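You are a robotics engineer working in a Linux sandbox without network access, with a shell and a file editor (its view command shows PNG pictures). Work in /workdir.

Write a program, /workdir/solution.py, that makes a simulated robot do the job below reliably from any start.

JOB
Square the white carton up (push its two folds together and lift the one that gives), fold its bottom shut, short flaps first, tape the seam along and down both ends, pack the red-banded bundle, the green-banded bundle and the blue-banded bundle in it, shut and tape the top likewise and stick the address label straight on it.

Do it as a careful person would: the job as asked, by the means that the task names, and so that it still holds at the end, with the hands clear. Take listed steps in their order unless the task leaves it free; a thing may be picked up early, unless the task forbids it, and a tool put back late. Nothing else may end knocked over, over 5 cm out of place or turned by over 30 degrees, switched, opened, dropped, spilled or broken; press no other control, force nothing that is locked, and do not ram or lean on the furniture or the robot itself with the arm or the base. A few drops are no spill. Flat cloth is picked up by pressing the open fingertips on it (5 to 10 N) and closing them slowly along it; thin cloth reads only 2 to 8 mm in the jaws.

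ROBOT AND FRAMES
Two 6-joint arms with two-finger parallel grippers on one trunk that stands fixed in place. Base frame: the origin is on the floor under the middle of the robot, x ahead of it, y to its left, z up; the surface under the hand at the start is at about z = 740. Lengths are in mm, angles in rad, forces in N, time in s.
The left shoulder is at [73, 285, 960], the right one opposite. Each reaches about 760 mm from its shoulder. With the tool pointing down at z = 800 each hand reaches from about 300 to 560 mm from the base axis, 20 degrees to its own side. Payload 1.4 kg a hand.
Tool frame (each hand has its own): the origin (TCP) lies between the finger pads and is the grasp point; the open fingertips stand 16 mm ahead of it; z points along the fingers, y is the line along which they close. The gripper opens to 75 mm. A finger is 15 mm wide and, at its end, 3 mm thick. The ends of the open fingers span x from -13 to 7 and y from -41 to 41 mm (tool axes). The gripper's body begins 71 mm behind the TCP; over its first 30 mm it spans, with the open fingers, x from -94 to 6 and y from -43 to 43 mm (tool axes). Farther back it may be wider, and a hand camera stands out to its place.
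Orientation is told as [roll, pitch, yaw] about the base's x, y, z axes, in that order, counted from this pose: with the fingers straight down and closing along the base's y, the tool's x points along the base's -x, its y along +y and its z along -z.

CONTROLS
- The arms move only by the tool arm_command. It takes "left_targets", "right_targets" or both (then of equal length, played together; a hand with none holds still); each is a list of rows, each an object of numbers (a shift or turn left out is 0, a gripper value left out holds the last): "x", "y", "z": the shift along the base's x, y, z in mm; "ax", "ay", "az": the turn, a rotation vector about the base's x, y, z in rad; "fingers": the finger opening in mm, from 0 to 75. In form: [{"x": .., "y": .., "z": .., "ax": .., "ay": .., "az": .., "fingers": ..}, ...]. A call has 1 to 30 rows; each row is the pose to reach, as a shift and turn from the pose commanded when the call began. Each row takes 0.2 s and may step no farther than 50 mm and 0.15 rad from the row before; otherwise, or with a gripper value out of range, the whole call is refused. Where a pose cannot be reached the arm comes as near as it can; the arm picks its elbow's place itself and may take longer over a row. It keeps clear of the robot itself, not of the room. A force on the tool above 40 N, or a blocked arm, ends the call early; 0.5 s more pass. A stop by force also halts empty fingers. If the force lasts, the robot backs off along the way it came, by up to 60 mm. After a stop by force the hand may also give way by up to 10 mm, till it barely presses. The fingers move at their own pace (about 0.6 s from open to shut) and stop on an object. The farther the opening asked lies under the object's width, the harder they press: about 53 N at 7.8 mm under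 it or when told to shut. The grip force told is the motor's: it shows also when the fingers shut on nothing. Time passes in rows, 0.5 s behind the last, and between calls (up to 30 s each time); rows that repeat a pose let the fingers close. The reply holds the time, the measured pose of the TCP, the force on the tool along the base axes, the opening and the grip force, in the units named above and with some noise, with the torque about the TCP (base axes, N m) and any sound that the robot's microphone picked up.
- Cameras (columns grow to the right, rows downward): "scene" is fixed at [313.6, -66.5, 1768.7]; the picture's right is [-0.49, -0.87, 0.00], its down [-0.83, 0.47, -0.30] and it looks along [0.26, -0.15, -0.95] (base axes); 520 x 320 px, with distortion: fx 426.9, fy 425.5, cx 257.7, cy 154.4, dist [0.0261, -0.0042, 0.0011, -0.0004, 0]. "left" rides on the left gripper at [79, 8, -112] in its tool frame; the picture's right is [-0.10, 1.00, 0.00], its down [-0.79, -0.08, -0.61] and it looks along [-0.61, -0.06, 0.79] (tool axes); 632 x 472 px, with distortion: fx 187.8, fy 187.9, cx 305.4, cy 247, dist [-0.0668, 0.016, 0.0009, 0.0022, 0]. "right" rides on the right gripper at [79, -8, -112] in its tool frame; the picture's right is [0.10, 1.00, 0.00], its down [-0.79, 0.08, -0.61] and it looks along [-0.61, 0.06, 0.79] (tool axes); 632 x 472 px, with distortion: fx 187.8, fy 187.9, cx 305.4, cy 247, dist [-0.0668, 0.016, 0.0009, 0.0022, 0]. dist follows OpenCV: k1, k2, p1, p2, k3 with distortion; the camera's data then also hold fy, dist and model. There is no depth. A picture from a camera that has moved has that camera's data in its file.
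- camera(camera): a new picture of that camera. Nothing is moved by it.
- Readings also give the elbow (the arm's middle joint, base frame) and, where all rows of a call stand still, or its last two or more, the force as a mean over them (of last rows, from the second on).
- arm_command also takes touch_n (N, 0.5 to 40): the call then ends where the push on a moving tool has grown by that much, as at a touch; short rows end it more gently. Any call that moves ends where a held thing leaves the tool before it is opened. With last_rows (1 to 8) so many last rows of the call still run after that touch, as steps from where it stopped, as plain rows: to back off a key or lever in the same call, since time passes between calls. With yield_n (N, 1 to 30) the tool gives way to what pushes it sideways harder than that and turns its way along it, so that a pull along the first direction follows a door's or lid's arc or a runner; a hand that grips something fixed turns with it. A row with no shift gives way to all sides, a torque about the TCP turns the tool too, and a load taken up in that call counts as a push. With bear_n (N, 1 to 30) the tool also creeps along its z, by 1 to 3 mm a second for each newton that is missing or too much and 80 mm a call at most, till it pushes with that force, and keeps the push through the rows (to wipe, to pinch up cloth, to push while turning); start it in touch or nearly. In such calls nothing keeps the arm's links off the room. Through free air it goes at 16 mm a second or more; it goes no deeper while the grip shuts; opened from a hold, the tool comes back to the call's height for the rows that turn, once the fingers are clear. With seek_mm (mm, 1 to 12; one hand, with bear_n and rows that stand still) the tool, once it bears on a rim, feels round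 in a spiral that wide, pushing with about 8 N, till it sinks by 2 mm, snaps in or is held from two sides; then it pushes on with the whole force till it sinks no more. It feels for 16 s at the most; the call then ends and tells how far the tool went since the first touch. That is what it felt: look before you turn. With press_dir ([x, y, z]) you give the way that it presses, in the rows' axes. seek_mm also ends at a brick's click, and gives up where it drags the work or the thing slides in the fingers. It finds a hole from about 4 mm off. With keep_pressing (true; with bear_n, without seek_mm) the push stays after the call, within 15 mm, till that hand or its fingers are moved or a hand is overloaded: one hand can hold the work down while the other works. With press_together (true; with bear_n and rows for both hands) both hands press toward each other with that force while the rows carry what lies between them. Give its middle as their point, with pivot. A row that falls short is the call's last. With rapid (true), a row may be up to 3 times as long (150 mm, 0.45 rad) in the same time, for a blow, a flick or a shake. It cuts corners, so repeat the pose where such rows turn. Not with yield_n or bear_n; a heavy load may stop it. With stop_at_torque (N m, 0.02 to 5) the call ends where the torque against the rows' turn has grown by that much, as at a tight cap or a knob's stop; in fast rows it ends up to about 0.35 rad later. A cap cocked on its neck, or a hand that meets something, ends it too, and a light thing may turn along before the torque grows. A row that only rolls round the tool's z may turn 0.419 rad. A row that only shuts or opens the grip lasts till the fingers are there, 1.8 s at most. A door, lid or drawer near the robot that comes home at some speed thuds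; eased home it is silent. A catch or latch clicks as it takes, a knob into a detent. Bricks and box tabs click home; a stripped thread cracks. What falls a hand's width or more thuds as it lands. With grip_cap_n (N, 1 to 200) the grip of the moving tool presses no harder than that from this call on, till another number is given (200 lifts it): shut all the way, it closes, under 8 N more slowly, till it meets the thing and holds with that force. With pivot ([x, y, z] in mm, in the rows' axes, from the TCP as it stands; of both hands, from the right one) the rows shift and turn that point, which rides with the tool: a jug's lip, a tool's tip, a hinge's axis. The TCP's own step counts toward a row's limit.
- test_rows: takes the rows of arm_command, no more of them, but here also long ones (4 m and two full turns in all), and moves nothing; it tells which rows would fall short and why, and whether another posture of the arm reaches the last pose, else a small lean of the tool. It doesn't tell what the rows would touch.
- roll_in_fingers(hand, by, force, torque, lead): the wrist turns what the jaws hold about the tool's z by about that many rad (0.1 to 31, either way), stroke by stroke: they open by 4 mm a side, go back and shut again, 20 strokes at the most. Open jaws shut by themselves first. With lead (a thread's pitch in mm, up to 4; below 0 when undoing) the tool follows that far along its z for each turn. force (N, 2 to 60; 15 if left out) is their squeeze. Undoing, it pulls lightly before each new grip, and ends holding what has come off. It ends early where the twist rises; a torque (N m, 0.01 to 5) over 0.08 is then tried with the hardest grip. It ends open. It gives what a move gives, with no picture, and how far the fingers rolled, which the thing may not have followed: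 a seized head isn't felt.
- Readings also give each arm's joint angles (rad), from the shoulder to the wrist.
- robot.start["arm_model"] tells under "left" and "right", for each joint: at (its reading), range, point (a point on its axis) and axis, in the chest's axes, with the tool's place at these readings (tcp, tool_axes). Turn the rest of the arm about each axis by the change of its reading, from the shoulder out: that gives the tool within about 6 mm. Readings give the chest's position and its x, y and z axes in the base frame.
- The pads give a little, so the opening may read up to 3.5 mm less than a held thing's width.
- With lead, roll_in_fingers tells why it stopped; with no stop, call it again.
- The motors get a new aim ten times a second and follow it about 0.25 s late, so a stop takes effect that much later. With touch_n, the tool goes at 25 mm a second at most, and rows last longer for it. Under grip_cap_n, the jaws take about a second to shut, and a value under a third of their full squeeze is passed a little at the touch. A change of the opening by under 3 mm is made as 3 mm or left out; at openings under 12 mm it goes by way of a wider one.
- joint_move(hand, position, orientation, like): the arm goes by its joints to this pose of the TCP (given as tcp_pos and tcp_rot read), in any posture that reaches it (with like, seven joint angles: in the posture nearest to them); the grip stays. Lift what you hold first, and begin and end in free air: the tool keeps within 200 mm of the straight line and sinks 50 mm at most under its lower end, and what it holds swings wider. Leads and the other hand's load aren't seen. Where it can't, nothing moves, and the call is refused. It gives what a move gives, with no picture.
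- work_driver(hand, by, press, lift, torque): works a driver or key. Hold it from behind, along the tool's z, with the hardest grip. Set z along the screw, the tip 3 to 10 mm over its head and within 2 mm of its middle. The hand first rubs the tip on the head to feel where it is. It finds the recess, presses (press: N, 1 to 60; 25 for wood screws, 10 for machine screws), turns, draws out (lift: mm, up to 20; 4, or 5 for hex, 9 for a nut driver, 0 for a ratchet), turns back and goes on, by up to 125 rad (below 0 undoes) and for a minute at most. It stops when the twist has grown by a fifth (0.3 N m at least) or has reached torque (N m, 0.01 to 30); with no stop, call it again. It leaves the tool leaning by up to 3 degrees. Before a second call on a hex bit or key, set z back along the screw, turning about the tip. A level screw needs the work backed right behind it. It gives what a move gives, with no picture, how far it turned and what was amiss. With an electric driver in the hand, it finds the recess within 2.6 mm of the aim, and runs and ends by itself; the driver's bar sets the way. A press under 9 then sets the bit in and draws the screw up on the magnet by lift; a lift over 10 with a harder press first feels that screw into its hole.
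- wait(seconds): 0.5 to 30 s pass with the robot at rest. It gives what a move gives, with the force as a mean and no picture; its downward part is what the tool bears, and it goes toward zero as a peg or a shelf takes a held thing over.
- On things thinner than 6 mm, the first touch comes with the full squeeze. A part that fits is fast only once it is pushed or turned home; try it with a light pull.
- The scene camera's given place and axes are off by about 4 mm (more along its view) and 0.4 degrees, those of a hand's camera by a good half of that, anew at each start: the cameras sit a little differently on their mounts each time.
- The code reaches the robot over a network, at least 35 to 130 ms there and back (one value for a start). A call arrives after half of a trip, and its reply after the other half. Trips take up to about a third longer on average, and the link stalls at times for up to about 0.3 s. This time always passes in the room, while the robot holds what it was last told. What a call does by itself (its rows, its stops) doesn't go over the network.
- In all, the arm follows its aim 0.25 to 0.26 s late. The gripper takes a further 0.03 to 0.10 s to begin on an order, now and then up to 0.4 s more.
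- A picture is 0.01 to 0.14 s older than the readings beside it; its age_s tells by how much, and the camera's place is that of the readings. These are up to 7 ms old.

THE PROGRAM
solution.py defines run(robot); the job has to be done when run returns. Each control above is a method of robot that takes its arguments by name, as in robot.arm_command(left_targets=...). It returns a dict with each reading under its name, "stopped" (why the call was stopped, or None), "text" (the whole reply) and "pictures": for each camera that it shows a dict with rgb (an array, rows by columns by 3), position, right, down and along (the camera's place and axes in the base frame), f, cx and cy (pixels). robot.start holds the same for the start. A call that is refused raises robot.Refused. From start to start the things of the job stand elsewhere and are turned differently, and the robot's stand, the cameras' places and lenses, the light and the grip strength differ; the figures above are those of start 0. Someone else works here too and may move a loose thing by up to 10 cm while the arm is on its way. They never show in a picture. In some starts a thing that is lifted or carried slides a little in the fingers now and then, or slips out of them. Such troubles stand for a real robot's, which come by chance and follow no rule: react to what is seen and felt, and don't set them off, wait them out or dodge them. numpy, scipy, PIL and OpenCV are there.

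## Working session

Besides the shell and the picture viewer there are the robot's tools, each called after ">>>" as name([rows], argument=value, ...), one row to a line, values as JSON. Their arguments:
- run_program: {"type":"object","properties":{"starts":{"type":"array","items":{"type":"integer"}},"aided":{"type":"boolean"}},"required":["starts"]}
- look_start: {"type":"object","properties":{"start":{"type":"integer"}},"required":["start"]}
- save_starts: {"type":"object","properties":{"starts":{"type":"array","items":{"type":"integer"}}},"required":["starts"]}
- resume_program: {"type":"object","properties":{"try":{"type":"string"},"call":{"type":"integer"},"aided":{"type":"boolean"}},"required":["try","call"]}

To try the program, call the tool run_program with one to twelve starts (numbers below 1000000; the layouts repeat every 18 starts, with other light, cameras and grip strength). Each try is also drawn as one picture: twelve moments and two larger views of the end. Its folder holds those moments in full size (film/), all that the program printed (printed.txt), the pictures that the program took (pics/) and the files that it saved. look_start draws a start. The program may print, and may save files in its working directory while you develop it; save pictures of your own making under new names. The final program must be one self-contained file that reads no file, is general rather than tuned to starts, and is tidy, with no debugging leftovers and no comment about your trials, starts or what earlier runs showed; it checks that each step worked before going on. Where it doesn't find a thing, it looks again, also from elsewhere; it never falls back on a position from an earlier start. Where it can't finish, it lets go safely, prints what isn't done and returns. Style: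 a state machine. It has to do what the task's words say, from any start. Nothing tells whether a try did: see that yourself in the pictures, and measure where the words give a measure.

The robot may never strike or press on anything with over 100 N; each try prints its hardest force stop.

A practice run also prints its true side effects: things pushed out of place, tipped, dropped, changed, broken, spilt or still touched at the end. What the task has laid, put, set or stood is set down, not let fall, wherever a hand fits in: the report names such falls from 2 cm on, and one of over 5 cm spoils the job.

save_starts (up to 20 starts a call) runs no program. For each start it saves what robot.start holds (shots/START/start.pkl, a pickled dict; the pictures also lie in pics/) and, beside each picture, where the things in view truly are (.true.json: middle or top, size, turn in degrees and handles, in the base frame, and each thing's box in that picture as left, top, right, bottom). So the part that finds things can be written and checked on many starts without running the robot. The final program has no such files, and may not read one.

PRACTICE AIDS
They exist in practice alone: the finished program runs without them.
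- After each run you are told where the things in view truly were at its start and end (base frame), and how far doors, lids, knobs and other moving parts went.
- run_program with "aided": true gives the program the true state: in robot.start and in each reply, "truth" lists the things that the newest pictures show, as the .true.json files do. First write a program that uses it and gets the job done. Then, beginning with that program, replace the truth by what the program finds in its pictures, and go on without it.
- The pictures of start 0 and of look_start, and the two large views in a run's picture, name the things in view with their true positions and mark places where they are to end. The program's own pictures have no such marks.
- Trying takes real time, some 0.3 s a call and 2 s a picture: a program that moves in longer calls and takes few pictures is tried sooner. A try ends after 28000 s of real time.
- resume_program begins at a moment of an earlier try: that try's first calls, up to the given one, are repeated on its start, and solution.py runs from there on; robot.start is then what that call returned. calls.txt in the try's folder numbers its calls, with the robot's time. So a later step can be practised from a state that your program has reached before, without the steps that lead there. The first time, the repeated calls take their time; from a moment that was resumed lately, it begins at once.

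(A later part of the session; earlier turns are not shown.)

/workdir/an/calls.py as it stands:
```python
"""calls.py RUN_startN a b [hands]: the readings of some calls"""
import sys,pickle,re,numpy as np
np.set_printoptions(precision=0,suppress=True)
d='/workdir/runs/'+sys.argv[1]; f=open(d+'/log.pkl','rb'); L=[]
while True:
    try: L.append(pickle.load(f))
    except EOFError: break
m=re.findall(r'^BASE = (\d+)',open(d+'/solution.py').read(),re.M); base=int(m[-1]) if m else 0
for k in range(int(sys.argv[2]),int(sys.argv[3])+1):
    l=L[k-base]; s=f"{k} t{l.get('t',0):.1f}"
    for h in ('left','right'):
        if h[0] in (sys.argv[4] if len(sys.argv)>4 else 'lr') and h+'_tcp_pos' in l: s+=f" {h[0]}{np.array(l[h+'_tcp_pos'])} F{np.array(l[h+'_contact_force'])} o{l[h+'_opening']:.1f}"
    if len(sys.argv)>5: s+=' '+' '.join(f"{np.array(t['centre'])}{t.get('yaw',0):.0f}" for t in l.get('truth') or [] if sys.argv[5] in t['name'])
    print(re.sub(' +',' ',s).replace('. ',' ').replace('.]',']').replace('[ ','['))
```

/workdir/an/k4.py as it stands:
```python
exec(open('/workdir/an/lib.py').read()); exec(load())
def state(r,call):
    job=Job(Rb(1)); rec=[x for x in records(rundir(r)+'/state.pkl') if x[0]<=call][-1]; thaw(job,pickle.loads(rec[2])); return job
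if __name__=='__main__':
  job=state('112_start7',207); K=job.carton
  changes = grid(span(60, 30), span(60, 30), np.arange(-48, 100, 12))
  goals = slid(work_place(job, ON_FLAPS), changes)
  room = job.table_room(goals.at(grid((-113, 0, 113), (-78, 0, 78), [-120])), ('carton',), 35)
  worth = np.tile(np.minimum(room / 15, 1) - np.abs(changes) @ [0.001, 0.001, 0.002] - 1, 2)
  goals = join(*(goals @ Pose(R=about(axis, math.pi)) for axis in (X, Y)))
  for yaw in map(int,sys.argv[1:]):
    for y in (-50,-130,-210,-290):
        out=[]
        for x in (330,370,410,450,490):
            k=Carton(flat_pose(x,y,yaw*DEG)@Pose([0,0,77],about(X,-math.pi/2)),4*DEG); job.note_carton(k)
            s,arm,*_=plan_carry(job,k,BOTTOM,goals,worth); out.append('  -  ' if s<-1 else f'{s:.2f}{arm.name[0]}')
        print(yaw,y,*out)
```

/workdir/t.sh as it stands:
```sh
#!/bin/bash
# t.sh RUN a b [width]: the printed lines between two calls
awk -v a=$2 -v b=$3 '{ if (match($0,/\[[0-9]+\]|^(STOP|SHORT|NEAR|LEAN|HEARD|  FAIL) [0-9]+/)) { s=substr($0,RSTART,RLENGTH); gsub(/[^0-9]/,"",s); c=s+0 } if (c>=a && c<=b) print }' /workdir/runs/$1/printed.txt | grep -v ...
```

```bash
cd /workdir; sed -n 350,360p src/a_core.py; sed -n 1,82p src/b_body.py; ./t.sh 120_start146 330 560 200 | cut -c1-220 | head -120
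```

```text
        errors = self.errors * (not as_read)
        tool, places, ways = self.chain(np.asarray(q) + errors[:6] * DEG)
        hand = np.vstack([hand_balls(self.fingers if opening is None else opening),
                          self.load if load is None else load])
        links = [places[..., a, :] * (1 - t) + places[..., a + 1, :] * t
                 for a, t in ((1, 0.45), (1, 0.7), (1, 1), (2, 0.25), (2, 0.5), (2, 0.75), (3, 0.6))]
        links += [places[..., a, :] + self.side * far * ways[..., a, :] for a, far in ((3, 22), (3, -22), (4, 48), (4, 70))]
        centres = np.concatenate([np.stack(links, -2), tool.at(hand[:, :3])], -2) + errors[6:9]
        return centres, np.r_[LINK_RADII, hand[:, 3]]


# ---------------------------------------------------------------- moving

SHELF_TOP = 856.0
SHELF = block(Pose(), (-130, -432, 815), (163, 432, SHELF_TOP))
FEET = [block(Pose(), (10, y - 45, SHELF_TOP), (125, y + 45, 930)) for y in (-300, 300)]
MAST = block(Pose(), (-125, -62, SHELF_TOP), (-16, 62, 1800))
ROW_MM, ROW_RAD = 46.0, 0.135
NO_LOAD = np.zeros((0, 4))
NEAR_TIP = np.clip(20 + 0.3 * hand_balls(0)[:, 2], 0, None)     # room that the fingers need not keep at work


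def all_turns(directions=200, rolls=12):
    """Orientations spread evenly over all that there are."""
    k = np.arange(directions) + 0.5
    up, around = 1 - 2 * k / directions, k * math.pi * (3 - math.sqrt(5))
    ring = np.sqrt(1 - up ** 2)
    frames = np.array([axes(z, x=X) for z in np.column_stack([ring * np.cos(around), ring * np.sin(around), up])])
    return (frames[:, None] @ about(Z, np.arange(rolls) * 2 * math.pi / rolls)).reshape(-1, 3, 3)


TURNS = all_turns()


def padded(radii):
    """The radii of an arm's balls with the room that the robot keeps between its arms' links."""
    return radii + np.where(radii >= 35, 24, np.where(radii >= 19, 14, 4))


def apart(balls, others):
    """The room between an arm's balls, for each of its postures, and the other's in any of theirs."""
    (centres, radii), spots = balls, others[0].reshape(-1, 3)
    squares = (centres ** 2).sum(-1)[..., None] + (spots ** 2).sum(-1) - 2 * centres @ spots.T
    gaps = np.sqrt(np.maximum(squares, 0)) - np.resize(padded(others[1]), len(spots)) - padded(radii)[:, None]
    return gaps.min((-1, -2))


class Step:
    """Where the tool is to be, the force that it is to exert at a point of it, and the opening."""

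    def __init__(self, pose, push=None, fingers=None, point=TIP):
        self.pose, self.push, self.fingers, self.point = pose, push, fingers, point


def lag(arm):
    """How far the working point of a tool stands off its aim."""
    return arm.true_pose().at(arm.aim.point) - arm.aim.pose.at(arm.aim.point)


class Body:
    """Both arms, moved in terms of where the tools truly are."""

    def __init__(self, robot):
        self.robot = robot
        self.left, self.right = Arm('left'), Arm('right')
        self.arms = (self.left, self.right)
        self.things = {}
        self.random = np.random.default_rng(1)
        self.note(robot.start)
        for arm in self.arms:
            arm.fingers, arm.sent = min(arm.opening, 75.0), arm.read
            arm.aim = Step(arm.true_pose())

    def other(self, arm):
        return self.right if arm is self.left else self.left

    def note(self, reply):
        for arm in self.arms:
            if arm.name + '_tcp_pos' in reply:
                R = Rotation.from_euler('xyz', reply[arm.name + '_tcp_rot']).as_matrix() @ READ_UPRIGHT
                arm.read = Pose(reply[arm.name + '_tcp_pos'], R)
                arm.q = arm.joints(arm.read)[0]
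                arm.force = np.array(reply[arm.name + '_contact_force'], float)
                arm.opening, arm.angles = reply[arm.name + '_opening'], reply[arm.name + '_joint angles']
        return reply

    def by_joints(self, arm, pose):
        """Commands a pose close to the present one by the arm's joints. Tells whether it was taken."""
        angles = Rotation.from_matrix(pose.R @ READ_UPRIGHT).as_euler('xyz')
        with suppress(self.robot.Refused):
            reply = self.note(self.robot.joint_move(hand=arm.name, position=pose.p.tolist(), orientation=angles.tolist(),
 [351] hold None | [ 424. -153. 866.] yaw -96 th 91 L90 R90 F90 B90 b7 | l0,0,-5 r1,0,0
 FAIL 351 Failed the tape gun has slid in the fingers at: take_gun:2423
take_gun: the tape gun has slid in the fingers
 [355] hold (array([-81.77, -26.12, -4.68]), array([-0.05, 0.07, -0.96])) | [ 424. -153. 866.] yaw -96 th 91 L90 R90 F90 B90 b7 | l0,0,-5 r2,1,1
[362] -> take_gun t=662 real=1698
 locate 364 0.85 (-11 1 2.0) z-0
 locate 366 0.90 (-13 0 0.8) z4
 [371] hold (array([-89.36, -25.82, -4.31]), array([ 0.06, 0.02, -0.91])) | [ 424. -154. 866.] yaw -96 th 91 L90 R90 F90 B90 b7 | l0,-0,-5 r1,0,-1
 [411] hold (array([-89.55, -26.33, -6.18]), array([ 0.13, -0.46, -0.26])) | [ 424. -154. 866.] yaw -96 th 91 L90 R90 F90 B90 b6 | l1,0,-5 r1,1,1
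[411] -> tape t=0 real=1877
 [415] 140 -41 85 | [ 424. -154. 866.] yaw -96 th 91 L90 R90 F90 B90 b6 | l1,0,-5 r1,1,2
STOP 419 row 9 (right hand): the arm was blocked; 
HEARD 419 rip, snap
 FAIL 422 Stopped a move was cut short: row 9 (right hand): the arm was blocked;  at: tape:2599 < feel:2577 < roll:2572 < follow:519
tape: a move was cut short: row 9 (right hand): the arm was blocked; 
STOP 425 row 29 (right hand): the held thing left the tool; 
[429] -> check_tape t=741 real=1985
 find_carton (-19 -5 1 y-0.6 s3 2 2 -3 38)
 FAIL 435 Failed the tape does not keep the flaps shut at: check_tape:2633
check_tape: the tape does not keep the flaps shut
[438] -> review_flaps t=764 real=2029
 find_carton (-17 -2 1 y-0.3 s-0 2 2 2 -0)
[442] -> line_up t=0 real=2050
 find_carton (-15 -3 1 y-0.3 s1 2 2 -0 -2)
 [446] line up -1.22 0.71 [ 408. -164. 867.49] -96 | [ 429. -143. 866.] yaw -101 th 91 L88 R88 F52 B52 | l0,0,-0 r-0,-0,-0
 [451] 0 0 | [ 429. -143. 866.] yaw -101 th 91 L88 R88 F52 B52 | l2,-1,1 r1,-1,-4
 [452] 0 3 | [ 430. -145. 866.] yaw -100 th 90 L87 R87 F52 B52 | l3,0,2 r0,-2,-2
 [453] 0 8.0 | [ 430. -145. 867.] yaw -100 th 90 L87 R87 F52 B52 | l1,1,4 r-0,-1,-2
 [454] 2 8.0 | [ 425. -157. 868.] yaw -97 th 90 L87 R87 F52 B52 | l0,2,2 r0,-2,-2
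 [455] 3 8.0 | [ 421. -163. 867.] yaw -95 th 90 L87 R87 F52 B52 | l1,0,0 r1,-3,-5
 [456] 3 0 | [ 422. -163. 866.] yaw -95 th 90 L87 R87 F52 B52 | l-1,1,-1 r1,-2,-4
 [457] 3 0 | [ 422. -163. 866.] yaw -95 th 90 L87 R87 F52 B52 | l4,1,-3 r-1,-0,-1
[457] -> line_up t=806 real=2104
 find_carton (-16 -4 1 y-0.7 s0 3 3 1 -2)
 [466] line up 0.67 0.71 [ 408. -164. 867.49] -96 | [ 422. -163. 866.] yaw -95 th 90 L87 R87 F52 B52 | l2,1,-1 r0,0,0
[466] -> fold_short t=0 real=2154
[466] -> fold_long t=0 real=2154
 [475] 3 0.0 | [ 426. -163. 866.] yaw -95 th 90 L90 R90 F87 B87 b4 | l-6,-10,-25 r1,0,0
 [477] 5 -1.0 | [ 437. -168. 866.] yaw -96 th 90 L90 R90 F89 B90 b7 | l-4,-1,-5 r0,0,0
 [493] 3 0.0 | [ 433. -168. 866.] yaw -95 th 90 L90 R90 F90 B85 b4 | l-4,-4,-23 r5,-9,-7
 [495] 5 -1.0 | [ 433. -168. 866.] yaw -95 th 90 L90 R90 F90 B90 b4 | l-4,0,-7 r5,-9,-7
 find_carton (-18 1 2 y-0.4 s0 0 0 0 -0)
 [501] shut | [ 433. -168. 866.] yaw -95 th 90 L90 R90 F90 B90 b4 | l-3,1,-5 r-0,0,-2
[501] -> swing t=0 real=2315
 [501] swing [-6.2 -4.2 -2.1 -1.3 -0.7 -0.1 0.6 0.7 0.1 -0.3 -0.8 -1.3 -1.7] 2.0 | [ 433. -168. 866.] yaw -95 th 90 L90 R90 F90 B90 b4 | l-3,1,-5 r-0,0,-2
[501] -> take_gun t=0 real=2315
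 locate 503 0.86 (-18 3 1.4) z-0
 locate 506 0.90 (-16 4 0.9) z2
 [512] hold (array([-82.45, -25.82, -4.11]), array([ 0. , 0.02, -0.82])) | [ 434. -168. 866.] yaw -96 th 90 L90 R90 F90 B90 b4 | l-3,1,-5 r-0,0,-4
 [546] hold (array([-82.66, -26.36, -5.58]), array([ 0.14, -0.59, -0.25])) | [ 434. -168. 866.] yaw -96 th 90 L90 R90 F90 B90 b4 | l-3,1,-5 r1,1,-0
[546] -> tape t=0 real=2519
 [550] 140 -41 85 | [ 434. -168. 866.] yaw -96 th 90 L90 R90 F90 B90 b4 | l-3,1,-5 r0,1,2
STOP 555 row 9 (right hand): the arm was blocked; 
HEARD 555 rip, snap
 FAIL 558 Stopped a move was cut short: row 9 (right hand): the arm was blocked;  at: tape:2599 < feel:2577 < roll:2572 < follow:519
end 558
```

```bash
cd /workdir; python3 an/calls.py 120_start146 408 426 r | cut -c1-260; cat an/n4.py; sed -n 408,426p runs/120_start146/calls.txt | cut -c1-200
```

```text
408 t707.1 r[394 -354 1110] F[2 0 -2] o21.8
409 t708.0 r[392 -342 1121] F[3 -2 -3] o21.8
410 t708.9 r[392 -340 1122] F[0 -0 -3] o21.8
411 t0.0
412 t709.9 r[392 -332 1120] F[0 -1 -1] o21.8
413 t710.8 r[393 -326 1117] F[0 -0 -1] o21.8
414 t711.7 r[394 -319 1114] F[-1 -2 -2] o21.8
415 t712.5 r[396 -313 1111] F[-1 -2 -3] o21.8
416 t713.4 r[395 -313 1110] F[1 0 -2] o21.8
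417 t714.2 r[396 -312 1109] F[-1 -1 -4] o21.8
418 t715.1 r[396 -312 1109] F[1 1 -3] o21.8
419 t718.0 r[393 -305 1072] F[0 0 -2] o21.8
420 t718.9 r[394 -301 1072] F[0 -1 -3] o21.8
421 t719.7 r[394 -301 1072] F[1 0 -5] o21.8
422 t722.2 r[394 -301 1072] F[1 1 -4] o21.8
423 t723.0 r[393 -300 1072] F[2 -1 -6] o21.8
424 t724.3 r[394 -301 1071] F[0 -0 -4] o21.8
425 t731.5 r[209 -597 861] F[-1 0 1] o0.0
426 t732.3 r[210 -597 861] F[-0 0 1] o0.0
__name__='x'; exec(open('/workdir/an/k4.py').read())
r,a,b,h=sys.argv[1],int(sys.argv[2]),int(sys.argv[3]),sys.argv[4]; name=sys.argv[5] if len(sys.argv)>5 else '@'
job=state(r,a); L=records(rundir(r)+'/log.pkl'); arm=getattr(job,h)
for k in range(a,b+1):
    _note(job,L[k]); P=arm.true_pose(arm.q+arm.sag(arm.q))
    print(k,f"t{L[k].get('t',0):.1f}",'tip',np.round(P.at(TIP)),'z',np.round(P.R[:,2],2),'q',np.round(arm.q,2),'F',np.round(arm.force),'o%.0f'%arm.opening,*[f"{np.round(t['centre'])}{t.get('yaw',0):.0f}" for t in L[k].get('truth') or [] if name+'-' in t['name']])
408 707.1 s joint_move
409 708.0 s joint_move
410 708.9 s joint_move
411 709.0 s camera
412 709.9 s joint_move
413 710.8 s joint_move
414 711.7 s joint_move
415 712.5 s joint_move
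416 713.4 s joint_move
417 714.2 s joint_move
418 715.1 s arm_command
419 718.0 s arm_command
420 718.9 s joint_move
421 719.7 s joint_move
422 722.2 s arm_command
423 723.0 s joint_move
424 724.3 s arm_command
425 731.5 s arm_command
426 732.3 s joint_move
```

```bash
cd /workdir; cat an/n7.py; cat src/dbg.py; cat src/e4.py; cat mk.sh go.sh
```

```text
__name__='x'; exec(open('/workdir/an/k4.py').read())
def first_states(tag,pat='11[24]*'):
    out={}
    for d in sorted(glob.glob('/workdir/runs/'+pat)):
        if not os.path.exists(d+'/state.pkl'): continue
        R=[x for x in records(d+'/state.pkl') if x[1]==tag]
        if R: out[int(d.split('start')[1])%18]=(os.path.basename(d),R[0][2])
    return dict(sorted(out.items()))
def job_of(s):
    job=Job(Rb(1)); TRUTH.clear(); thaw(job,pickle.loads(s)); job.visits=Counter(); return job
if sys.argv[0].endswith('n7.py'):
  rows, slants = grid((0, -20, 20, -32, 32), span(70, 10)), grid((0, -10, 10, -20, 20), (0, -11, 11, -22, 22))
  for n,(r,s) in first_states('shelve').items():
    job=job_of(s); out=[]
    for c,P in job.bundles.items():
        others={k:job.things.pop(k) for k in list(job.things) if k.startswith('bundle') and c not in k}
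        best=max(((bundle_worth(job,a,c,P),a) for a in job.arms),key=lambda o:o[0].max()); W,a=best; i,j=np.unravel_index(W.argmax(),W.shape)
        job.things|=others
        if W.max()<0.5: out.append(f"{c[0]}({P.p[0]:.0f},{P.p[1]:.0f},{(yaw_of(P)/DEG+90)%180-90:.0f}) wall{job.things['wall'].distance(P.at(FOOT)).min():.0f} {a.name[0]} {W.max():.2f} cost{GRIP_COSTS[i,j]:.2f} {rows[i%len(rows)]}{slants[j]}")
    print(n,r,*out)


import pickle, time, os, base64, zlib
np.set_printoptions(precision=2, suppress=True, linewidth=200)
TRUTH, BASE, STATE, DRY = {}, 0, None, 'DRY' in os.environ
def keep(name, what):
    with open(name, 'ab') as f: pickle.dump(what, f)
_note = Body.note
def note(self, reply):
    self.reply = reply; self.calls = getattr(self, 'calls', BASE - 1) + 1
    keep('log.pkl', {k: v for k, v in reply.items() if k not in ('pictures', 'arm_model')})
    for t in reply.get('truth') or []: TRUTH[t['name']] = t
    if reply.get('stopped'): print("STOP", self.calls, reply['stopped'][:150])
    for k in reply:
        if 'out of reach' in k: print("SHORT", self.calls, k[:5], reply[k])
    for l in reply.get('text', '').split('\n'):
        if 'leant' in l: print("LEAN", self.calls, l[4:9], l.split(',')[-1], l[10:18])
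    if reply.get('heard', 'rip').replace('rip', '').strip(', '): print("HEARD", self.calls, reply['heard'])
    _note(self, reply)
    for a in self.arms if getattr(self, 'things', None) and self.left.q is not None and self.right.q is not None else ():
        c, r = a.balls(a.q, a.opening)
        for n in ('wall', 'leaflet', 'feeder head'):
            d = (self.things[n].distance(c) - r).min() if n in self.things else 99
            if d < 2 and NEAR.get((a.name, n)) != round(d): print('NEAR', self.calls, a.name, n, round(d)); NEAR[a.name, n] = round(d)
    return reply
NEAR = {}
Body.note = note
def plain(o, top=False):
    if isinstance(o, Arm) and not top: return ('@arm', o.name)
    if isinstance(o, (Body, np.random.Generator, Shot)) and not top: return ('@body',)
    if callable(o): return ('@f', o.__name__)
    if type(o).__name__ in globals() and hasattr(o, '__dict__') and isinstance(globals()[type(o).__name__], type):
        return ('@', type(o).__name__, {k: plain(v) for k, v in o.__dict__.items() if k not in ('robot', 'reply', 'random', 'calls')})
    if isinstance(o, dict): return ('@d', [(plain(k), plain(v)) for k, v in o.items()])
    if isinstance(o, list): return [plain(v) for v in o]
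    if isinstance(o, tuple): return ('@t', [plain(v) for v in o])
    return o
def unplain(o, b):
    if isinstance(o, list): return [unplain(v, b) for v in o]
    if not isinstance(o, tuple): return o
    if o[0] == '@arm': return getattr(b, o[1])
    if o[0] == '@body': return None
    if o[0] == '@f': return globals()[o[1]]
    if o[0] == '@t': return tuple(unplain(v, b) for v in o[1])
    if o[0] == '@d': return {unplain(k, b): unplain(v, b) for k, v in o[1]}
    c = globals()[o[1]]; x = c.__new__(c); x.__dict__.update({k: unplain(v, b) for k, v in o[2].items()}); return x
def frozen(b): return dict(arms=[plain(a, True) for a in b.arms], job=plain(b, True), truth=dict(TRUTH))
def thaw(b, s):
    for a, d in zip(b.arms, s['arms']): a.__dict__.update(unplain(d, b).__dict__)
    b.__dict__.update(unplain(s['job'], b).__dict__); TRUTH.update({**s['truth'], **TRUTH})
def dump(b, tag=None): keep('state.pkl', (b.calls, tag, pickle.dumps(frozen(b))))
def restore(b):
    thaw(b, pickle.loads(zlib.decompress(base64.b64decode(STATE))))
    if DRY: b.robot.P = {a.name: (a.sent.p, a.sent.R) for a in b.arms}
_shot = Job.shot
def shot_(self, arm):
    s = _shot(self, arm); s.call = self.calls; s.truth = {t['name']: t for t in self.reply.get('truth') or []}
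    pic = {k: v for k, v in self.reply['pictures'][arm.name].items() if k != 'rgb'}
    keep('shots.pkl', (self.calls, arm.name, pic, frozen(self), s.truth)); return s
Job.shot = shot_
def true_flat(T=None):
    T = T or TRUTH; lw, bw = T['white carton left wall'], T['white carton back wall']
    x = unit((np.array(bw['pivot']) - lw['pivot']) * [1, 1, 0]); c = np.array(bw['pivot']) - 185.3 * x
    return flat_pose(c[0], c[1], math.atan2(x[1], x[0]))
def true_pose_of(name, T=None):
    t = (T or TRUTH)[name]; return flat_pose(*t['centre'][:2], t['yaw'] * DEG)
def off(A, B, turn_=360):
    return '(%.0f %.0f %.1f)' % (*(A.p - B.p)[:2], ((yaw_of(A) - yaw_of(B)) / DEG + turn_ / 2) % turn_ - turn_ / 2)
def why(b, arm, pose, **kw):
    q, room = arm.reach(pose); out = {'room': round(float(room), 2)}
    names = list(b.things) + ['arm']
    for n in names:
        c = float(b.clearance(arm, q, ignore=tuple(m for m in names if m != n), touching=True, **kw))
        base = float(b.clearance(arm, q, ignore=tuple(names), touching=True, **kw))
        if c < base - 1e-6 and c < 20: out[n] = round(c)
    out['base'] = round(base); print('why', arm.name, out, np.round(q, 2))
def true_box(T):
    """The carton as the truth has it, upright, or None"""
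    K = Carton(Pose()); A, B = [], []
    th = [t['now'] if 'back' not in n else 180 - t['now'] for U in (T, TRUTH) for n, t in U.items() if 'wall' in n and 'now' in t]
    if not th: return None
    K.skew = (90 - th[0]) * DEG
    for side in SIDES:
        ts = {'front': 'back', 'back': 'front'}.get(side, side); t = T.get(f'white carton {ts} wall')
        if t: A.append(K.wall(side).at([0, 0, 1.5])); B.append(t['centre'])
        for end, e in ((1, 'top'), (-1, 'bottom')):
            n = f'white carton {ts} {e} flap'; t = T.get(n) or TRUTH.get(n)
            if t: K.angles[side, end] = t['now'] * DEG
            if n in T: A.append(K.flap(side, end).at([0, 38.5, 1.5])); B.append(t['centre'])
    if len(A) < 3: return None
    A, B = np.array(A), np.array(B); R = Rotation.align_vectors(B - B.mean(0), A - A.mean(0))[0].as_matrix()
    K.pose = Pose(B.mean(0) - R @ A.mean(0), R); fit_ = np.abs(K.pose.at(A) - B).max()
    if abs(R[2, 2]) > 0.7: K = K.righted()
    K.fit = fit_; K.n = len(A); return K
def box_text(K):
    if K is None: return 'no box'
    P = K.pose; fl = ' '.join(f"{s[0].upper()}{a / DEG:.0f}" for (s, e), a in K.angles.items() if e > 0) + ''.join(f" {s[0]}{a / DEG:.0f}" for (s, e), a in K.angles.items() if e < 0 and 3 < abs(a / DEG) < 86)
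    return f"{np.round(P.p)} yaw {yaw_of(P) / DEG:.0f} {'' if P.R[2, 2] > 0.9995 else np.round(P.R[2], 2)} th {90 - K.skew / DEG:.0f} {fl}" + (f" fit {K.fit:.0f}" if getattr(K, 'fit', 0) > 4 else '')
def kdiff(K, T):
    if T is None: return '?'
    d = K.pose.p - T.pose.p
    return f"({d[0]:.0f} {d[1]:.0f} {d[2]:.0f} y{wrap(yaw_of(K.pose) - yaw_of(T.pose)) / DEG:.1f} s{(K.skew - T.skew) / DEG:.0f} " + ' '.join(f'{(K.angles[s, 1] - T.angles[s, 1]) / DEG:.0f}' for s in SIDES) + ')'
def now(b): return {t['name']: t for t in b.reply.get('truth') or []}
def show_box(b, tag=''): print(f"[{b.calls}] {tag} {box_text(true_box(now(b)))}")
def brief(b, arm, F=None, point=TIP):
    F = F or Pose(); p = arm.true_pose()
    print(f"   {arm.name[0]} {np.round(F.local(p.at(point)))} off{np.round((p.at(point) - arm.aim.pose.at(point)) @ F.R)} F{np.round(-arm.force @ F.R)}")
UNTIL = ()
def enter(job, state):
    dump(job, state.__name__); print(f'[{job.calls}] ->', state.__name__, f"t={job.reply.get('t', 0):.0f} real={time.time() - T0:.0f}")
    if state.__name__ in UNTIL: raise Halt()
    try: return state(job)
    except Exception as e:
        import traceback; print('  FAIL', job.calls, type(e).__name__, e, 'at:', ' < '.join(f'{t.name}:{t.lineno}' for t in traceback.extract_tb(__import__('sys').exc_info()[2])[1:5]))
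        FAILS.append(state)
        if len(FAILS) > MOST_FAILS: raise Halt()
        raise
class Halt(BaseException): pass
FAILS, MOST_FAILS = [], 0
T0 = time.time()
def resumed(robot):
    job = Job(robot)
    if STATE: restore(job)
    for a in job.arms: a.__dict__.setdefault('held', 0.0)
    job.__dict__.setdefault('packed', []); job.visits = Counter()
    if getattr(job, 'gun_hold', None): job.right.grasp, job.taken = job.gun_hold, 'gun'
    if 'label feeder' in job.things: job.forget('label'); job.note_label(job.label)
    return job
def traced(name, text):
    f = globals()[name]
    def g(*a, **k):
        r = f(*a, **k); print('  ', name, text(r, *a, **k)); return r
    g.__name__ = name; globals()[name] = g
def bundle_off(c, P): return 'None' if not P else off(P, true_pose_of(c + '-banded bundle'), 180) if c + '-banded bundle' in TRUTH else '?'
if DRY:
    def locate_bundle(shots, colour, pose, reach, **k): return pose
    def locate(shots, outline, pose, *a, **k): return pose, 1.0
    def locate_carton(shot, carton, *a, **k): return carton, 1.0
    def locate_held(shot, outline, hold, doubt, arm=None, reach=0): return hold + 0
    def locate_label(shots, pose, reach): return pose
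    def fit_carton(shot, carton, *a, **k): return carton, 1.0
def trace(self, *tag):
    K = true_box(now(self)); R = (K or Carton(Pose())).pose.R
    print(f"   [{self.calls}]", *tag, '|', box_text(K), '|', *[a.name[0] + ','.join(f'{v:.0f}' for v in lag(a) @ R) for a in self.arms], *label_text(now(self), K))
def label_text(T, K):
    t = T.get('address label')
    if not t or not K or norm((np.array(t['centre']) - K.pose.p)[:2]) > 110: return []
    return ['| label', np.round(K.lid.local(t['centre'])), round((t['yaw'] - yaw_of(K.pose) / DEG) % 180 - 90), t.get('tilt')]
Job.trace = trace
def run(robot):
    job = resumed(robot)
    try: main(job)
    except Halt: pass
    finally: dump(job, 'end'); print('end', job.calls); print(' ' * 2500)
if DRY:
    _tp = Arm.true_pose
    Arm.true_pose = lambda self, bent=None, errors=None: self.aim.pose if bent is None and self.aim else _tp(self, bent, errors)
MOST_FAILS = 4
traced('sight_carton', lambda r, job, s, *a, **k: f'{s.call}{s.arm.name[0]} {r and kdiff(r, true_box(s.truth))}')
traced('find_carton', lambda r, job, *a, **k: kdiff(r, true_box(now(job))))
def true_gun(T): return true_pose_of('red tape gun', T) @ Pose([31.4, 6.2, 29])
traced('locate', lambda r, shots, o, *a, **k: f"{shots[0].call} {r[1]:.2f} " + (f"{off(r[0], true_gun(shots[0].truth))} z{r[0].p[2] - GUN_HEIGHT:.0f}" if o is GUN and 'red tape gun' in shots[0].truth else
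       f"{off(r[0], true_pose_of('address label', shots[0].truth), 180)} z{r[0].p[2] - shots[0].truth['address label']['centre'][2]:.0f}" if o is LABEL and 'address label' in shots[0].truth else ''))
def main(job):
    work(job, globals()[FIRST] if STATE else survey)
UNTIL = ()
if DRY:
    def check_tape(job): job.seams += 1; return return_gun if job.carton.taped else turn_over
#!/bin/bash
python3 /workdir/mk.py "$@"
#!/bin/bash
# go.sh eN.py RUN CALL : build and dry-run
cd /workdir; ./mk.sh $1 $2 $3 && timeout 550 python3 dry.py $2 $3 2>&1 | cut -c1-180 | grep -v '^ *$' | tail -${4:-12}
./mk.sh $1
```

```bash
cd /workdir; cat an/k4.py; cat an/lib.py; cat dry.py; cat mk.py
```

```text
exec(open('/workdir/an/lib.py').read()); exec(load())
def state(r,call):
    job=Job(Rb(1)); rec=[x for x in records(rundir(r)+'/state.pkl') if x[0]<=call][-1]; thaw(job,pickle.loads(rec[2])); return job
if __name__=='__main__':
  job=state('112_start7',207); K=job.carton
  changes = grid(span(60, 30), span(60, 30), np.arange(-48, 100, 12))
  goals = slid(work_place(job, ON_FLAPS), changes)
  room = job.table_room(goals.at(grid((-113, 0, 113), (-78, 0, 78), [-120])), ('carton',), 35)
  worth = np.tile(np.minimum(room / 15, 1) - np.abs(changes) @ [0.001, 0.001, 0.002] - 1, 2)
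  goals = join(*(goals @ Pose(R=about(axis, math.pi)) for axis in (X, Y)))
  for yaw in map(int,sys.argv[1:]):
    for y in (-50,-130,-210,-290):
        out=[]
        for x in (330,370,410,450,490):
            k=Carton(flat_pose(x,y,yaw*DEG)@Pose([0,0,77],about(X,-math.pi/2)),4*DEG); job.note_carton(k)
            s,arm,*_=plan_carry(job,k,BOTTOM,goals,worth); out.append('  -  ' if s<-1 else f'{s:.2f}{arm.name[0]}')
        print(yaw,y,*out)
import glob,pickle,json,os,sys
os.environ['DRY']='1'
def load():
    return ''.join(open(f).read() for f in sorted(glob.glob('/workdir/src/[a-w]_*.py'))+['/workdir/src/dbg.py'])
def truth(n):
    return {t['name']:t for f in glob.glob(f'/workdir/shots/{n}/pics/*.true.json') for t in json.load(open(f))['things']}
class Rb:
    def __init__(s,n=1): s.start=pickle.load(open(f'/workdir/shots/{n}/start.pkl','rb'))
def records(f):
    out=[]; f=open(f,'rb')
    while True:
        try: out.append(pickle.load(f))
        except EOFError: return out
def rundir(r): return sorted(glob.glob(f'/workdir/runs/{r}'+('' if '_' in r else '*')))[-1]
def stored(r, calls=None, last=True):
    """the job (as at the last picture loaded) and the shots of a run"""
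    d=rundir(r); job=Job(Rb(1)); shots=[]
    recs=records(d+'/shots.pkl'); files=sorted((f for f in glob.glob(d+'/pics/*.png') if 'scene' not in f), key=lambda f:int(os.path.basename(f).split('_')[0]))[-len(recs):]
    for (call,name,pic,fz,T),f in zip(recs,files):
        if calls is not None and call not in calls: continue
        TRUTH.clear(); thaw(job,fz); pic['rgb']=cv2.imread(f)[...,::-1].copy()
        s=Shot(job,getattr(job,name),pic); s.call=call; s.truth=T; shots.append(s)
    return job,shots
def draw(s, *outlines, gamma=0.8, blocks=()):
    im=(255*(s.rgb/255.)**gamma).astype(np.uint8)[...,::-1].copy(); im[s.blank]=im[s.blank]*0.6+(40,0,40); c=s.camera()
    for o,col in zip(outlines,((0,255,0),(0,0,255),(255,0,0),(0,255,255),(255,0,255),(255,255,0))*3):
        ok=o.faces(c.p)
        for t in blocks: ok&=~t.hides(c.p,o.points)
        for p in s.pixels(c.local(o.points[ok])):
            if np.abs(p).max()<2000: im[min(max(int(p[1]+.5),0),im.shape[0]-1),min(max(int(p[0]+.5),0),im.shape[1]-1)]=col; cv2.circle(im,(int(p[0]+.5),int(p[1]+.5)),1,col,-1)
    im=im[::-1,::-1].copy(); cv2.putText(im,str(getattr(s,'call',''))+s.arm.name[0],(30,40),0,0.7,(0,255,255),2); return im
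def sheet(ims,n=3,scale=0.75,name='a'):
    ims=[cv2.resize(i,None,fx=scale,fy=scale,interpolation=cv2.INTER_AREA if scale<1 else cv2.INTER_CUBIC) for i in ims]
    while len(ims)%n: ims.append(ims[0]*0)
    cv2.imwrite(f'/workdir/v/{name}.png',np.vstack([np.hstack(ims[i:i+n]) for i in range(0,len(ims),n)]))
os.makedirs('/tmp/dry',exist_ok=True); os.chdir('/tmp/dry')
def real(): return load().replace("if DRY:\n    def locate_bundle","if 0:\n    def locate_bundle")
def kdiff(K,T):
    d=K.pose.p-T.pose.p; return f"({d[0]:.0f} {d[1]:.0f} {d[2]:.0f} y{wrap(yaw_of(K.pose)-yaw_of(T.pose))/DEG:.1f} s{(K.skew-T.skew)/DEG:.1f} "+' '.join(f'{(K.angles[s,1]-T.angles[s,1])/DEG:.0f}' for s in SIDES)+')'
def upright(s, at=None, size=260, zoom=2.0):
    """the picture turned upright, cut round a point of the room"""
    c=s.camera(); h,w=s.rgb.shape[:2]; im=(255*(s.rgb/255.)**0.7).astype(np.uint8)[...,::-1].copy()
    at=c.at([0,0,200]) if at is None else np.asarray(at,float)
    p,q=s.pixels(c.local(np.array([at,at+Z]))); a=np.degrees(np.arctan2(*(q-p)*[1,-1]))
    M=cv2.getRotationMatrix2D(tuple(p),a,zoom); n=int(size*zoom); M[:,2]+=n/2-p
    im=cv2.warpAffine(im,M,(n,n),flags=cv2.INTER_CUBIC); cv2.putText(im,str(s.call)+s.arm.name[0],(8,24),0,0.7,(0,255,255),2); return im
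"""dry.py RUN CALL | shots/N : runs solution.py on an ideal kinematic robot, to catch slips in the code"""
import inspect,sys,glob,pickle,os,runpy,numpy as np
from scipy.spatial.transform import Rotation as Rot
def log(d):
    out=[]; f=open(d+'/log.pkl','rb')
    while True:
        try: out.append(pickle.load(f))
        except EOFError: return out
U=np.diag([-1.,1,-1])
class Mock:
    class Refused(Exception): pass
    def __init__(s,start):
        s.start=start; s.r=dict(start); s.r['stopped']=None; s.r['text']=''; s.pics=pickle.load(open('/workdir/shots/1/start.pkl','rb'))
        s.P={h:(np.array(start[h+'_tcp_pos'],float),Rot.from_euler('xyz',start[h+'_tcp_rot']).as_matrix()@U) for h in('left','right')}
    def arm_command(s,left_targets=None,right_targets=None,**kw):
        for h,T in(('left',left_targets),('right',right_targets)):
            if not T: continue
            assert len(T)<=30; p0,R0=s.P[h]; pl,Rl=p0,R0
            for t in T:
                p=p0+[t.get(k,0) for k in 'xyz']; R=Rot.from_rotvec([t.get(k,0) for k in('ax','ay','az')]).as_matrix()@R0
                assert np.linalg.norm(p-pl)<=50 and Rot.from_matrix(R@Rl.T).magnitude()<=.15,('step',np.linalg.norm(p-pl),Rot.from_matrix(R@Rl.T).magnitude()); pl,Rl=p,R
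                if 'fingers' in t:
                    names=' '.join(f.function for f in inspect.stack(0)); w=0
                    if ' grip ' in names: w=54.5 if 'bundle' in names else 21.7 if 'gun' in names else 0.3 if 'label' in names else 2.5
                    s.r[h+'_opening']=max(t['fingers'],w)
            s.P[h]=(p,R); s.r[h+'_tcp_pos']=list(p); s.r[h+'_tcp_rot']=list(Rot.from_matrix(R@U).as_euler('xyz'))
        return dict(s.r)
    def joint_move(s,hand,position,orientation,like):
        s.P[hand]=(np.array(position),Rot.from_euler('xyz',orientation).as_matrix()@U); s.r[hand+'_tcp_pos']=position; s.r[hand+'_tcp_rot']=orientation; return dict(s.r)
    def wait(s,seconds): return dict(s.r)
    def test_rows(s,**k): return dict(text='')
    def camera(s,camera):
        pic=dict(s.pics['pictures'][camera])
        if camera!='scene':
            p0=np.array(s.pics[camera+'_tcp_pos']); R0=Rot.from_euler('xyz',s.pics[camera+'_tcp_rot']).as_matrix()@U; p,R=s.P[camera]
            pic['position']=p+R@R0.T@(pic['position']-p0)
            for k in('right','down','along'): pic[k]=R@R0.T@pic[k]
        return {**s.r,'pictures':{camera:pic}}
if __name__=='__main__':
    a=sys.argv[1]
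    if a.startswith('shots'):
        import json
        st=pickle.load(open(a+'/start.pkl','rb')); st['truth']=[t for f in glob.glob(a+'/pics/*.true.json') for t in json.load(open(f))['things']]
    else:
        d=sorted(glob.glob(f'/workdir/runs/{a}'+('' if '_' in a else '*')))[-1]; L=log(d); import re; m=re.findall(r'^BASE = (\d+)',open(d+'/solution.py').read(),re.M); n=int(sys.argv[2])-(int(m[-1]) if m else 0); st={}; T={}
        for l in L[:n+1]:
            st.update(l); T={k:v for k,v in T.items() if 'white carton' not in k or not l.get('truth')}; T.update({t['name']:t for t in l.get('truth') or []})
        st={k:v for k,v in st.items() if 'out of reach' not in k and k not in ('sound',)}; st['truth']=list(T.values())
    os.environ['DRY']='1'; os.makedirs('/tmp/dry',exist_ok=True); os.chdir('/tmp/dry'); os.system('rm -f /tmp/dry/*')
    runpy.run_path('/workdir/solution.py')['run'](Mock(st))
"""mk.py [eN.py|final] [RUN CALL]: builds solution.py, with the state of an earlier run at a call"""
import sys,glob,pickle,zlib,base64,py_compile,os
os.chdir('/workdir/src'); a=sys.argv[1:]
files=sorted(glob.glob('[a-w]_*.py'))
if a[0]!='final': files+=['dbg.py']+sorted(glob.glob('x_*.py'))+[a[0]]
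s=''.join(open(f).read() for f in files)
if a[0]=='final':
    s=''.join(l for l in s.splitlines(True) if '.trace(' not in l or 'shot.trace' in l or 'self.trace(outline' in l)
    s=s.replace('def enter(job, state):\n    return state(job)\n\n\n','').replace('enter(job, state)','state(job)')
if len(a)>1:
    d=sorted(glob.glob(f'/workdir/runs/{a[1]}'+('' if '_' in a[1] else '*')))[-1]; n=int(a[2]); best=None; s+=f'\nBASE = {n}\n'
    f=open(d+'/state.pkl','rb')
    while True:
        try: k,tag,v=pickle.load(f)
        except EOFError: break
        if k<=n and tag!='end': best=(k,tag,v)
    print('state of call',best[:2]); s+=f'FIRST = {best[1]!r}\n'; s+=f'STATE = {base64.b64encode(zlib.compress(best[2]))!r}\n'
open('../solution.py','w').write(s); py_compile.compile('../solution.py',doraise=True)
```

```bash
cd /workdir; ./t.sh 120_start147 700 790 200 | cut -c1-220 | head -80; ./t.sh 120_start147 290 345 200 | cut -c1-220 | head -40
```

```text
 [700] 126.0 -41.0 85.0 -7.0 | [ 379. -236. 792.] yaw -100 th 88 L90 R90 F90 B90 | l4,-5,-4 r-4,2,3
 [701] 126.0 -13.0 85.0 -6.0 -1.0 | [ 378. -235. 792.] yaw -101 th 88 L90 R90 F90 B90 | l4,-5,-4 r-2,4,5
 [703] 104 22 82 | [ 378. -235. 792.] yaw -101 th 88 L90 R90 F90 B90 | l2,-4,-4 r-2,0,2
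 [704] 104.0 16.0 82.0 0.0 3.0 | [ 378. -235. 792.] yaw -101 th 88 L90 R90 F90 B90 | l2,-4,-4 r0,-7,-7
 [705] 104.0 16.0 82.0 0.0 7.0 | [ 378. -235. 792.] yaw -101 th 88 L90 R90 F90 B90 | l2,-3,-4 r2,-4,-3
 [706] 25.0 16.0 82.0 -1.0 7.0 | [ 379. -235. 792.] yaw -101 th 88 L90 R90 F90 B90 | l2,-3,-4 r-4,2,1
 [710] -82.0 16.0 29.0 -1.0 7.0 | [ 378. -235. 792.] yaw -101 th 88 L90 R90 F90 B90 | l-2,1,-4 r-2,5,2
 [711] -99.0 16.0 18.0 -1.0 7.0 | [ 378. -235. 792.] yaw -101 th 88 L90 R90 F90 B90 | l-2,1,-4 r0,6,3
 [712] -133 -21 -10 | [ 378. -235. 792.] yaw -101 th 88 L90 R90 F90 B90 | l-2,1,-3 r-1,6,0
 [715] steady [11.3 0.5 1. ] [-75. -0. 3.] | [ 378. -235. 792.] yaw -101 th 88 L90 R90 F90 B90 | l-2,1,-3 r1,0,-0
 [721] -126.0 -21.0 -10.0 3.0 | [ 378. -235. 792.] yaw -101 th 88 L90 R90 F90 B90 | l1,-0,1 r7,-11,-2
 [723] -126.0 -21.0 -10.0 8.0 | [ 378. -235. 792.] yaw -101 th 88 L90 R90 F90 B90 | l-0,1,1 r0,-7,-2
HEARD 724 rip, snap, rip
 [724] -126.0 -55.0 0.0 8.0 1.0 | [ 378. -235. 792.] yaw -101 th 88 L90 R90 F90 B90 | l-0,1,1 r0,-2,8
SHORT 725 right row 3 (row 3: the arm would meet the other arm; short by 10.0 mm and 0.052 rad)
 FAIL 725 Stopped a move was cut short: right hand out of reach, approached as far as the arm can at: tape:2621 < roll:2572 < follow:519
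tape: a move was cut short: right hand out of reach, approached as far as the arm can
[732] -> check_tape t=1428 real=3436
 find_carton (-13 -3 2 y-0.5 s-0 0 0 0 0)
 [739] right [8 8 8 8] [0 0 0 0] | [ 371. -266. 792.] yaw -100 th 88 L90 R90 F90 B90 | l2,2,1 r14,3,10
 [742] left [8 8 8 8] [0 0 0 0] | [ 371. -266. 792.] yaw -100 th 88 L90 R90 F90 B90 | l1,-1,1 r16,6,5
[742] -> return_gun t=0 real=3475
 locate 744 0.00 (-561 -590 160.7) z0
SHORT 747 right row 3 (row 3: joint 4 at its end (1 is at the shoulder); short by 17.0 mm and 0.105 rad)
 locate 746 0.00 (48 -118 42.0) z-0
 FAIL 759 Failed the tape gun is lost at: return_gun:2443 < find_gun:2310
end 759
 [295] hold (array([-81.24, -25. , -3.87]), array([ 0.04, -0.21, -0.45])) | [ 396. -261. 865.] yaw -100 th 92 L90 R90 F90 B44 | l-6,-3,-8 r1,0,-1
 [298] hold (array([-82.12, -25.02, -6.19]), array([ 0.05, -0.25, -0.01])) | [ 396. -261. 866.] yaw -100 th 92 L90 R90 F90 B44 | l-5,-3,-8 r1,-1,2
[298] -> tape t=0 real=1326
 [299] 140 -41 85 | [ 396. -261. 866.] yaw -100 th 92 L90 R90 F90 B44 | l-5,-3,-8 r1,-1,1
 [304] 126.0 -41.0 85.0 -7.0 | [ 396. -261. 866.] yaw -100 th 92 L90 R90 F90 B44 | l-5,-3,-8 r-1,-1,1
 [305] 126.0 -13.0 85.0 -6.0 -1.0 | [ 396. -260. 866.] yaw -100 th 92 L90 R90 F90 B44 | l-5,-2,-8 r-2,-0,-1
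 [307] 104 22 82 | [ 396. -261. 866.] yaw -100 th 92 L90 R90 F90 B44 | l-5,-2,-8 r11,7,5
 [308] 104.0 16.0 82.0 0.0 3.0 | [ 396. -261. 866.] yaw -100 th 92 L90 R90 F90 B44 | l-5,-2,-8 r12,-7,-12
 [309] 104.0 16.0 82.0 0.0 7.0 | [ 396. -261. 866.] yaw -100 th 92 L90 R90 F90 B44 | l-5,-2,-8 r19,-50,-60
 FAIL 309 Failed the carton gives way under the gun at: tape:2604 < feel:2579
tape: the carton gives way under the gun
 [314] hold (array([-81.13, -25.22, -5.4 ]), array([ 0.09, -0.4 , -0.08])) | [ 396. -261. 866.] yaw -100 th 92 L90 R89 F84 B44 | l0,3,6 r1,1,1
[321] -> check_tape t=615 real=1508
 find_carton (-14 -1 2 y-0.2 s1 1 2 37 46)
 [327] right [0 0 0 0] [0 0 0 0] | [ 408. -243. 866.] yaw -107 th 92 L88 R88 F53 B44 | l0,1,-1 r0,-1,1
 FAIL 327 Failed the tape does not run down the right end at: check_tape:2644
check_tape: the tape does not run down the right end
[330] -> review_flaps t=634 real=1558
 find_carton (-17 -4 2 y-0.4 s-1 1 2 12 -0)
[334] -> line_up t=0 real=1590
 find_carton (-16 -3 1 y-0.7 s-1 1 2 4 1)
 [338] line up -7.55 0.11 [ 380. -224. 867.48] -100 | [ 408. -243. 866.] yaw -107 th 92 L88 R88 F53 B44 | l-0,-0,-0 r-0,-0,-0
 [343] 0 0 | [ 408. -243. 866.] yaw -107 th 92 L88 R88 F53 B44 | l1,-4,2 r2,-2,-3
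 [344] 0 3 | [ 408. -245. 866.] yaw -108 th 92 L88 R88 F53 B44 | l2,-2,3 r1,-3,-1
 [345] 0 8.0 | [ 408. -245. 866.] yaw -108 th 92 L88 R88 F53 B44 | l-0,-1,-1 r-0,-4,-2
```

View /workdir/runs/120_start147/film.png

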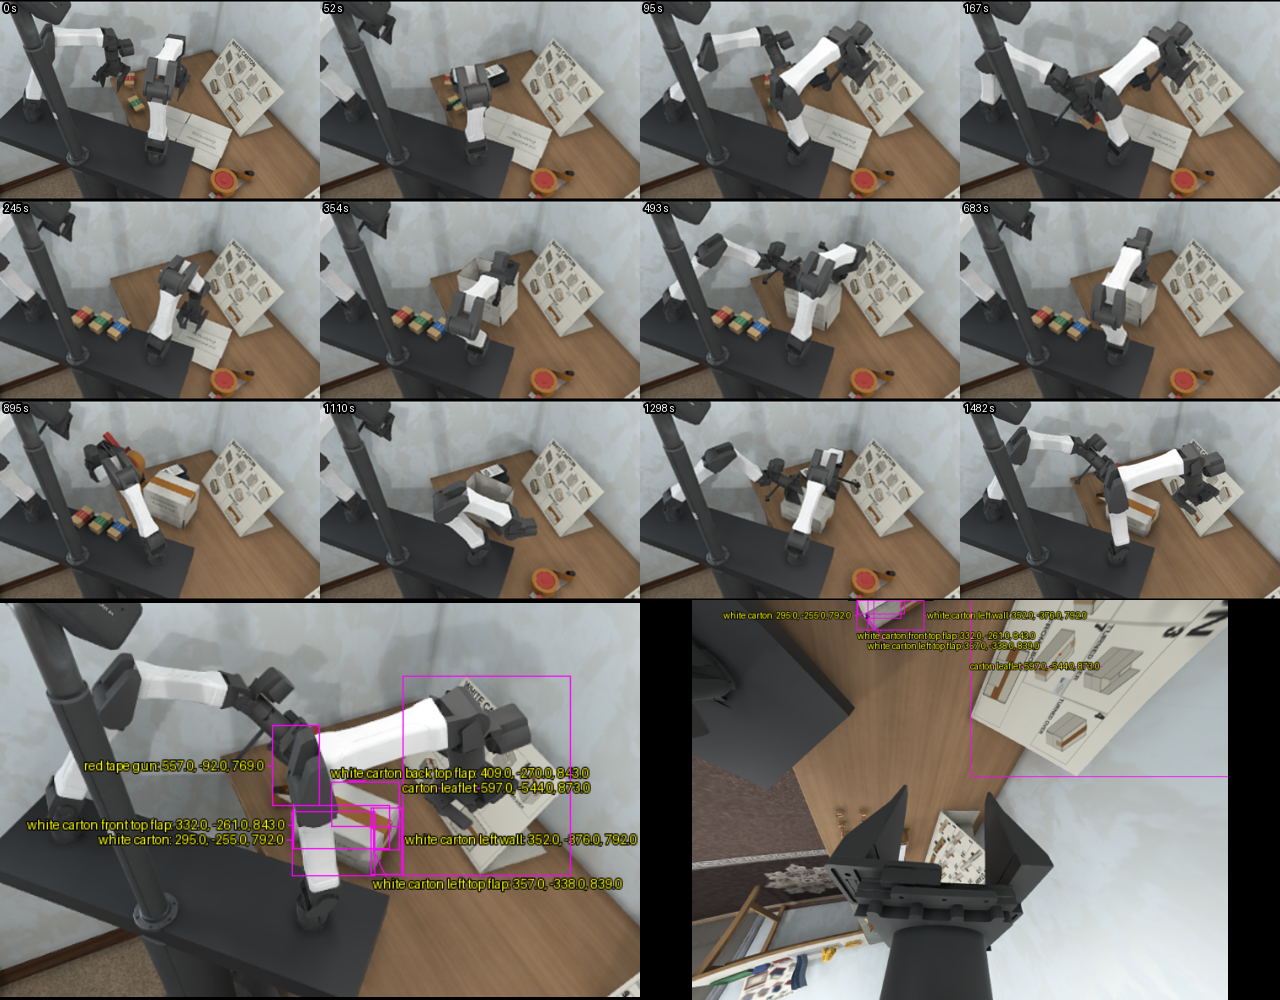

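```bash
cd /workdir; python3 an/calls.py 120_start147 720 734 | cut -c1-200; sed -n 722,734p runs/120_start147/calls.txt; ./t.sh 120_start147 225 296 200 | cut -c1-220 | head -60
```

```text
720 t1388.7 l[392 -161 865] F[-1 -0 12] o0.0 r[425 88 832] F[0 -0 -5] o21.9
721 t1389.9 l[392 -161 865] F[-2 2 11] o0.0 r[423 72 828] F[-0 2 -5] o21.9
722 t1391.7 l[395 -159 864] F[2 -6 14] o0.0 r[423 72 828] F[1 2 -5] o21.9
723 t1393.1 l[394 -159 864] F[0 -3 13] o0.0 r[421 70 832] F[1 9 -6] o21.9
724 t1394.6 l[394 -159 864] F[-1 -4 13] o0.0 r[421 68 828] F[1 7 -3] o21.9
725 t1395.8 l[394 -159 864] F[-0 -3 14] o0.0 r[421 68 828] F[-1 -1 -1] o21.9
726 t1397.8 l[394 -168 872] F[7 -7 1] o0.0 r[422 57 828] F[1 2 -4] o21.9
727 t1399.0 l[394 -168 870] F[2 -2 -0] o0.0 r[425 43 834] F[1 3 -6] o21.9
728 t1415.1 l[394 -168 870] F[1 -1 -0] o0.0 r[425 43 800] F[-0 1 -2] o21.9
729 t1416.5 l[394 -168 870] F[1 -1 1] o0.0 r[426 46 810] F[-0 0 2] o74.5
730 t1417.8 l[394 -168 870] F[1 -2 0] o0.0 r[423 37 835] F[2 3 -6] o74.8
731 t1422.6 l[324 233 1146] F[0 -0 2] o0.0 r[422 37 834] F[1 2 -4] o74.8
732 t1427.9 l[324 233 1146] F[1 -1 1] o0.0 r[300 -461 1156] F[1 -1 -1] o74.6
733 t1432.8 l[324 233 1146] F[0 -0 1] o0.0 r[307 -166 990] F[1 2 0] o74.6
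734 t0.0
722 1391.7 s arm_command
723 1393.1 s arm_command
724 1394.6 s arm_command
725 1395.8 s arm_command
726 1397.8 s arm_command
727 1399.0 s arm_command
728 1415.1 s arm_command
729 1416.5 s arm_command
730 1417.8 s arm_command
731 1422.6 s arm_command
732 1427.9 s arm_command
733 1432.8 s arm_command
734 1433.0 s camera
[226] -> line_up t=0 real=1043
 find_carton (-15 -4 1 y-0.8 s-0 -0 -0 1 3)
 [230] line up -2.95 0.11 [ 380. -224. 867.49] -100 | [ 399. -228. 866.] yaw -103 th 93 L53 R53 F-1 B-1 | l2,2,-1 r0,1,-1
[230] -> fold_short t=0 real=1069
[230] -> fold_long t=0 real=1069
 [237] 3 0.0 | [ 395. -234. 866.] yaw -104 th 93 L100 R97 F-1 B-2 | l2,2,-1 r3,-4,-10
 [247] 3 0.0 | [ 395. -234. 866.] yaw -104 th 93 L100 R98 F25 B-2 | l-0,-1,-8 r3,-4,-10
 [249] 5 -1.0 | [ 393. -233. 866.] yaw -104 th 93 L101 R98 F59 B-2 | l-1,1,-16 r3,-6,-10
 [254] 3 -1.0 | [ 397. -261. 866.] yaw -99 th 93 L90 R90 F89 B-1 b4 | l-2,-7,-10 r-1,-1,-1
 [270] 3 0.0 | [ 393. -260. 866.] yaw -99 th 93 L90 R90 F90 B14 | l-0,6,-5 r6,-6,-4
 [272] 5 -0.8 | [ 396. -260. 866.] yaw -99 th 93 L90 R90 F90 B72 | l-4,-18,-32 r5,-3,-4
 [274] 7 -1.0 | [ 396. -260. 866.] yaw -99 th 93 L90 R90 F90 B44 | l-8,-9,-31 r5,-3,-4
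 [276] 9 -1.0 | [ 396. -260. 866.] yaw -99 th 93 L90 R90 F90 B44 | l-6,-3,-9 r5,-3,-4
 find_carton (-15 -3 2 y-0.1 s0 0 0 -0 46)
 [282] shut | [ 396. -261. 866.] yaw -99 th 92 L90 R90 F90 B44 | l-6,-3,-8 r0,-0,-1
[282] -> swing t=0 real=1226
 [282] swing [-0.7 -0.4 -0.2 -0.2 -0.3 -0.3 -0.3 -0.3 -0.5 -1. -1.8 -2. -0.4] 0.0 | [ 396. -261. 866.] yaw -99 th 92 L90 R90 F90 B44 | l-6,-3,-8 r0,-0,-1
[282] -> take_gun t=0 real=1226
 locate 284 0.89 (-11 -0 1.6) z0
 locate 287 0.95 (-11 -2 0.6) z4
 [295] hold (array([-81.24, -25. , -3.87]), array([ 0.04, -0.21, -0.45])) | [ 396. -261. 865.] yaw -100 th 92 L90 R90 F90 B44 | l-6,-3,-8 r1,0,-1
```

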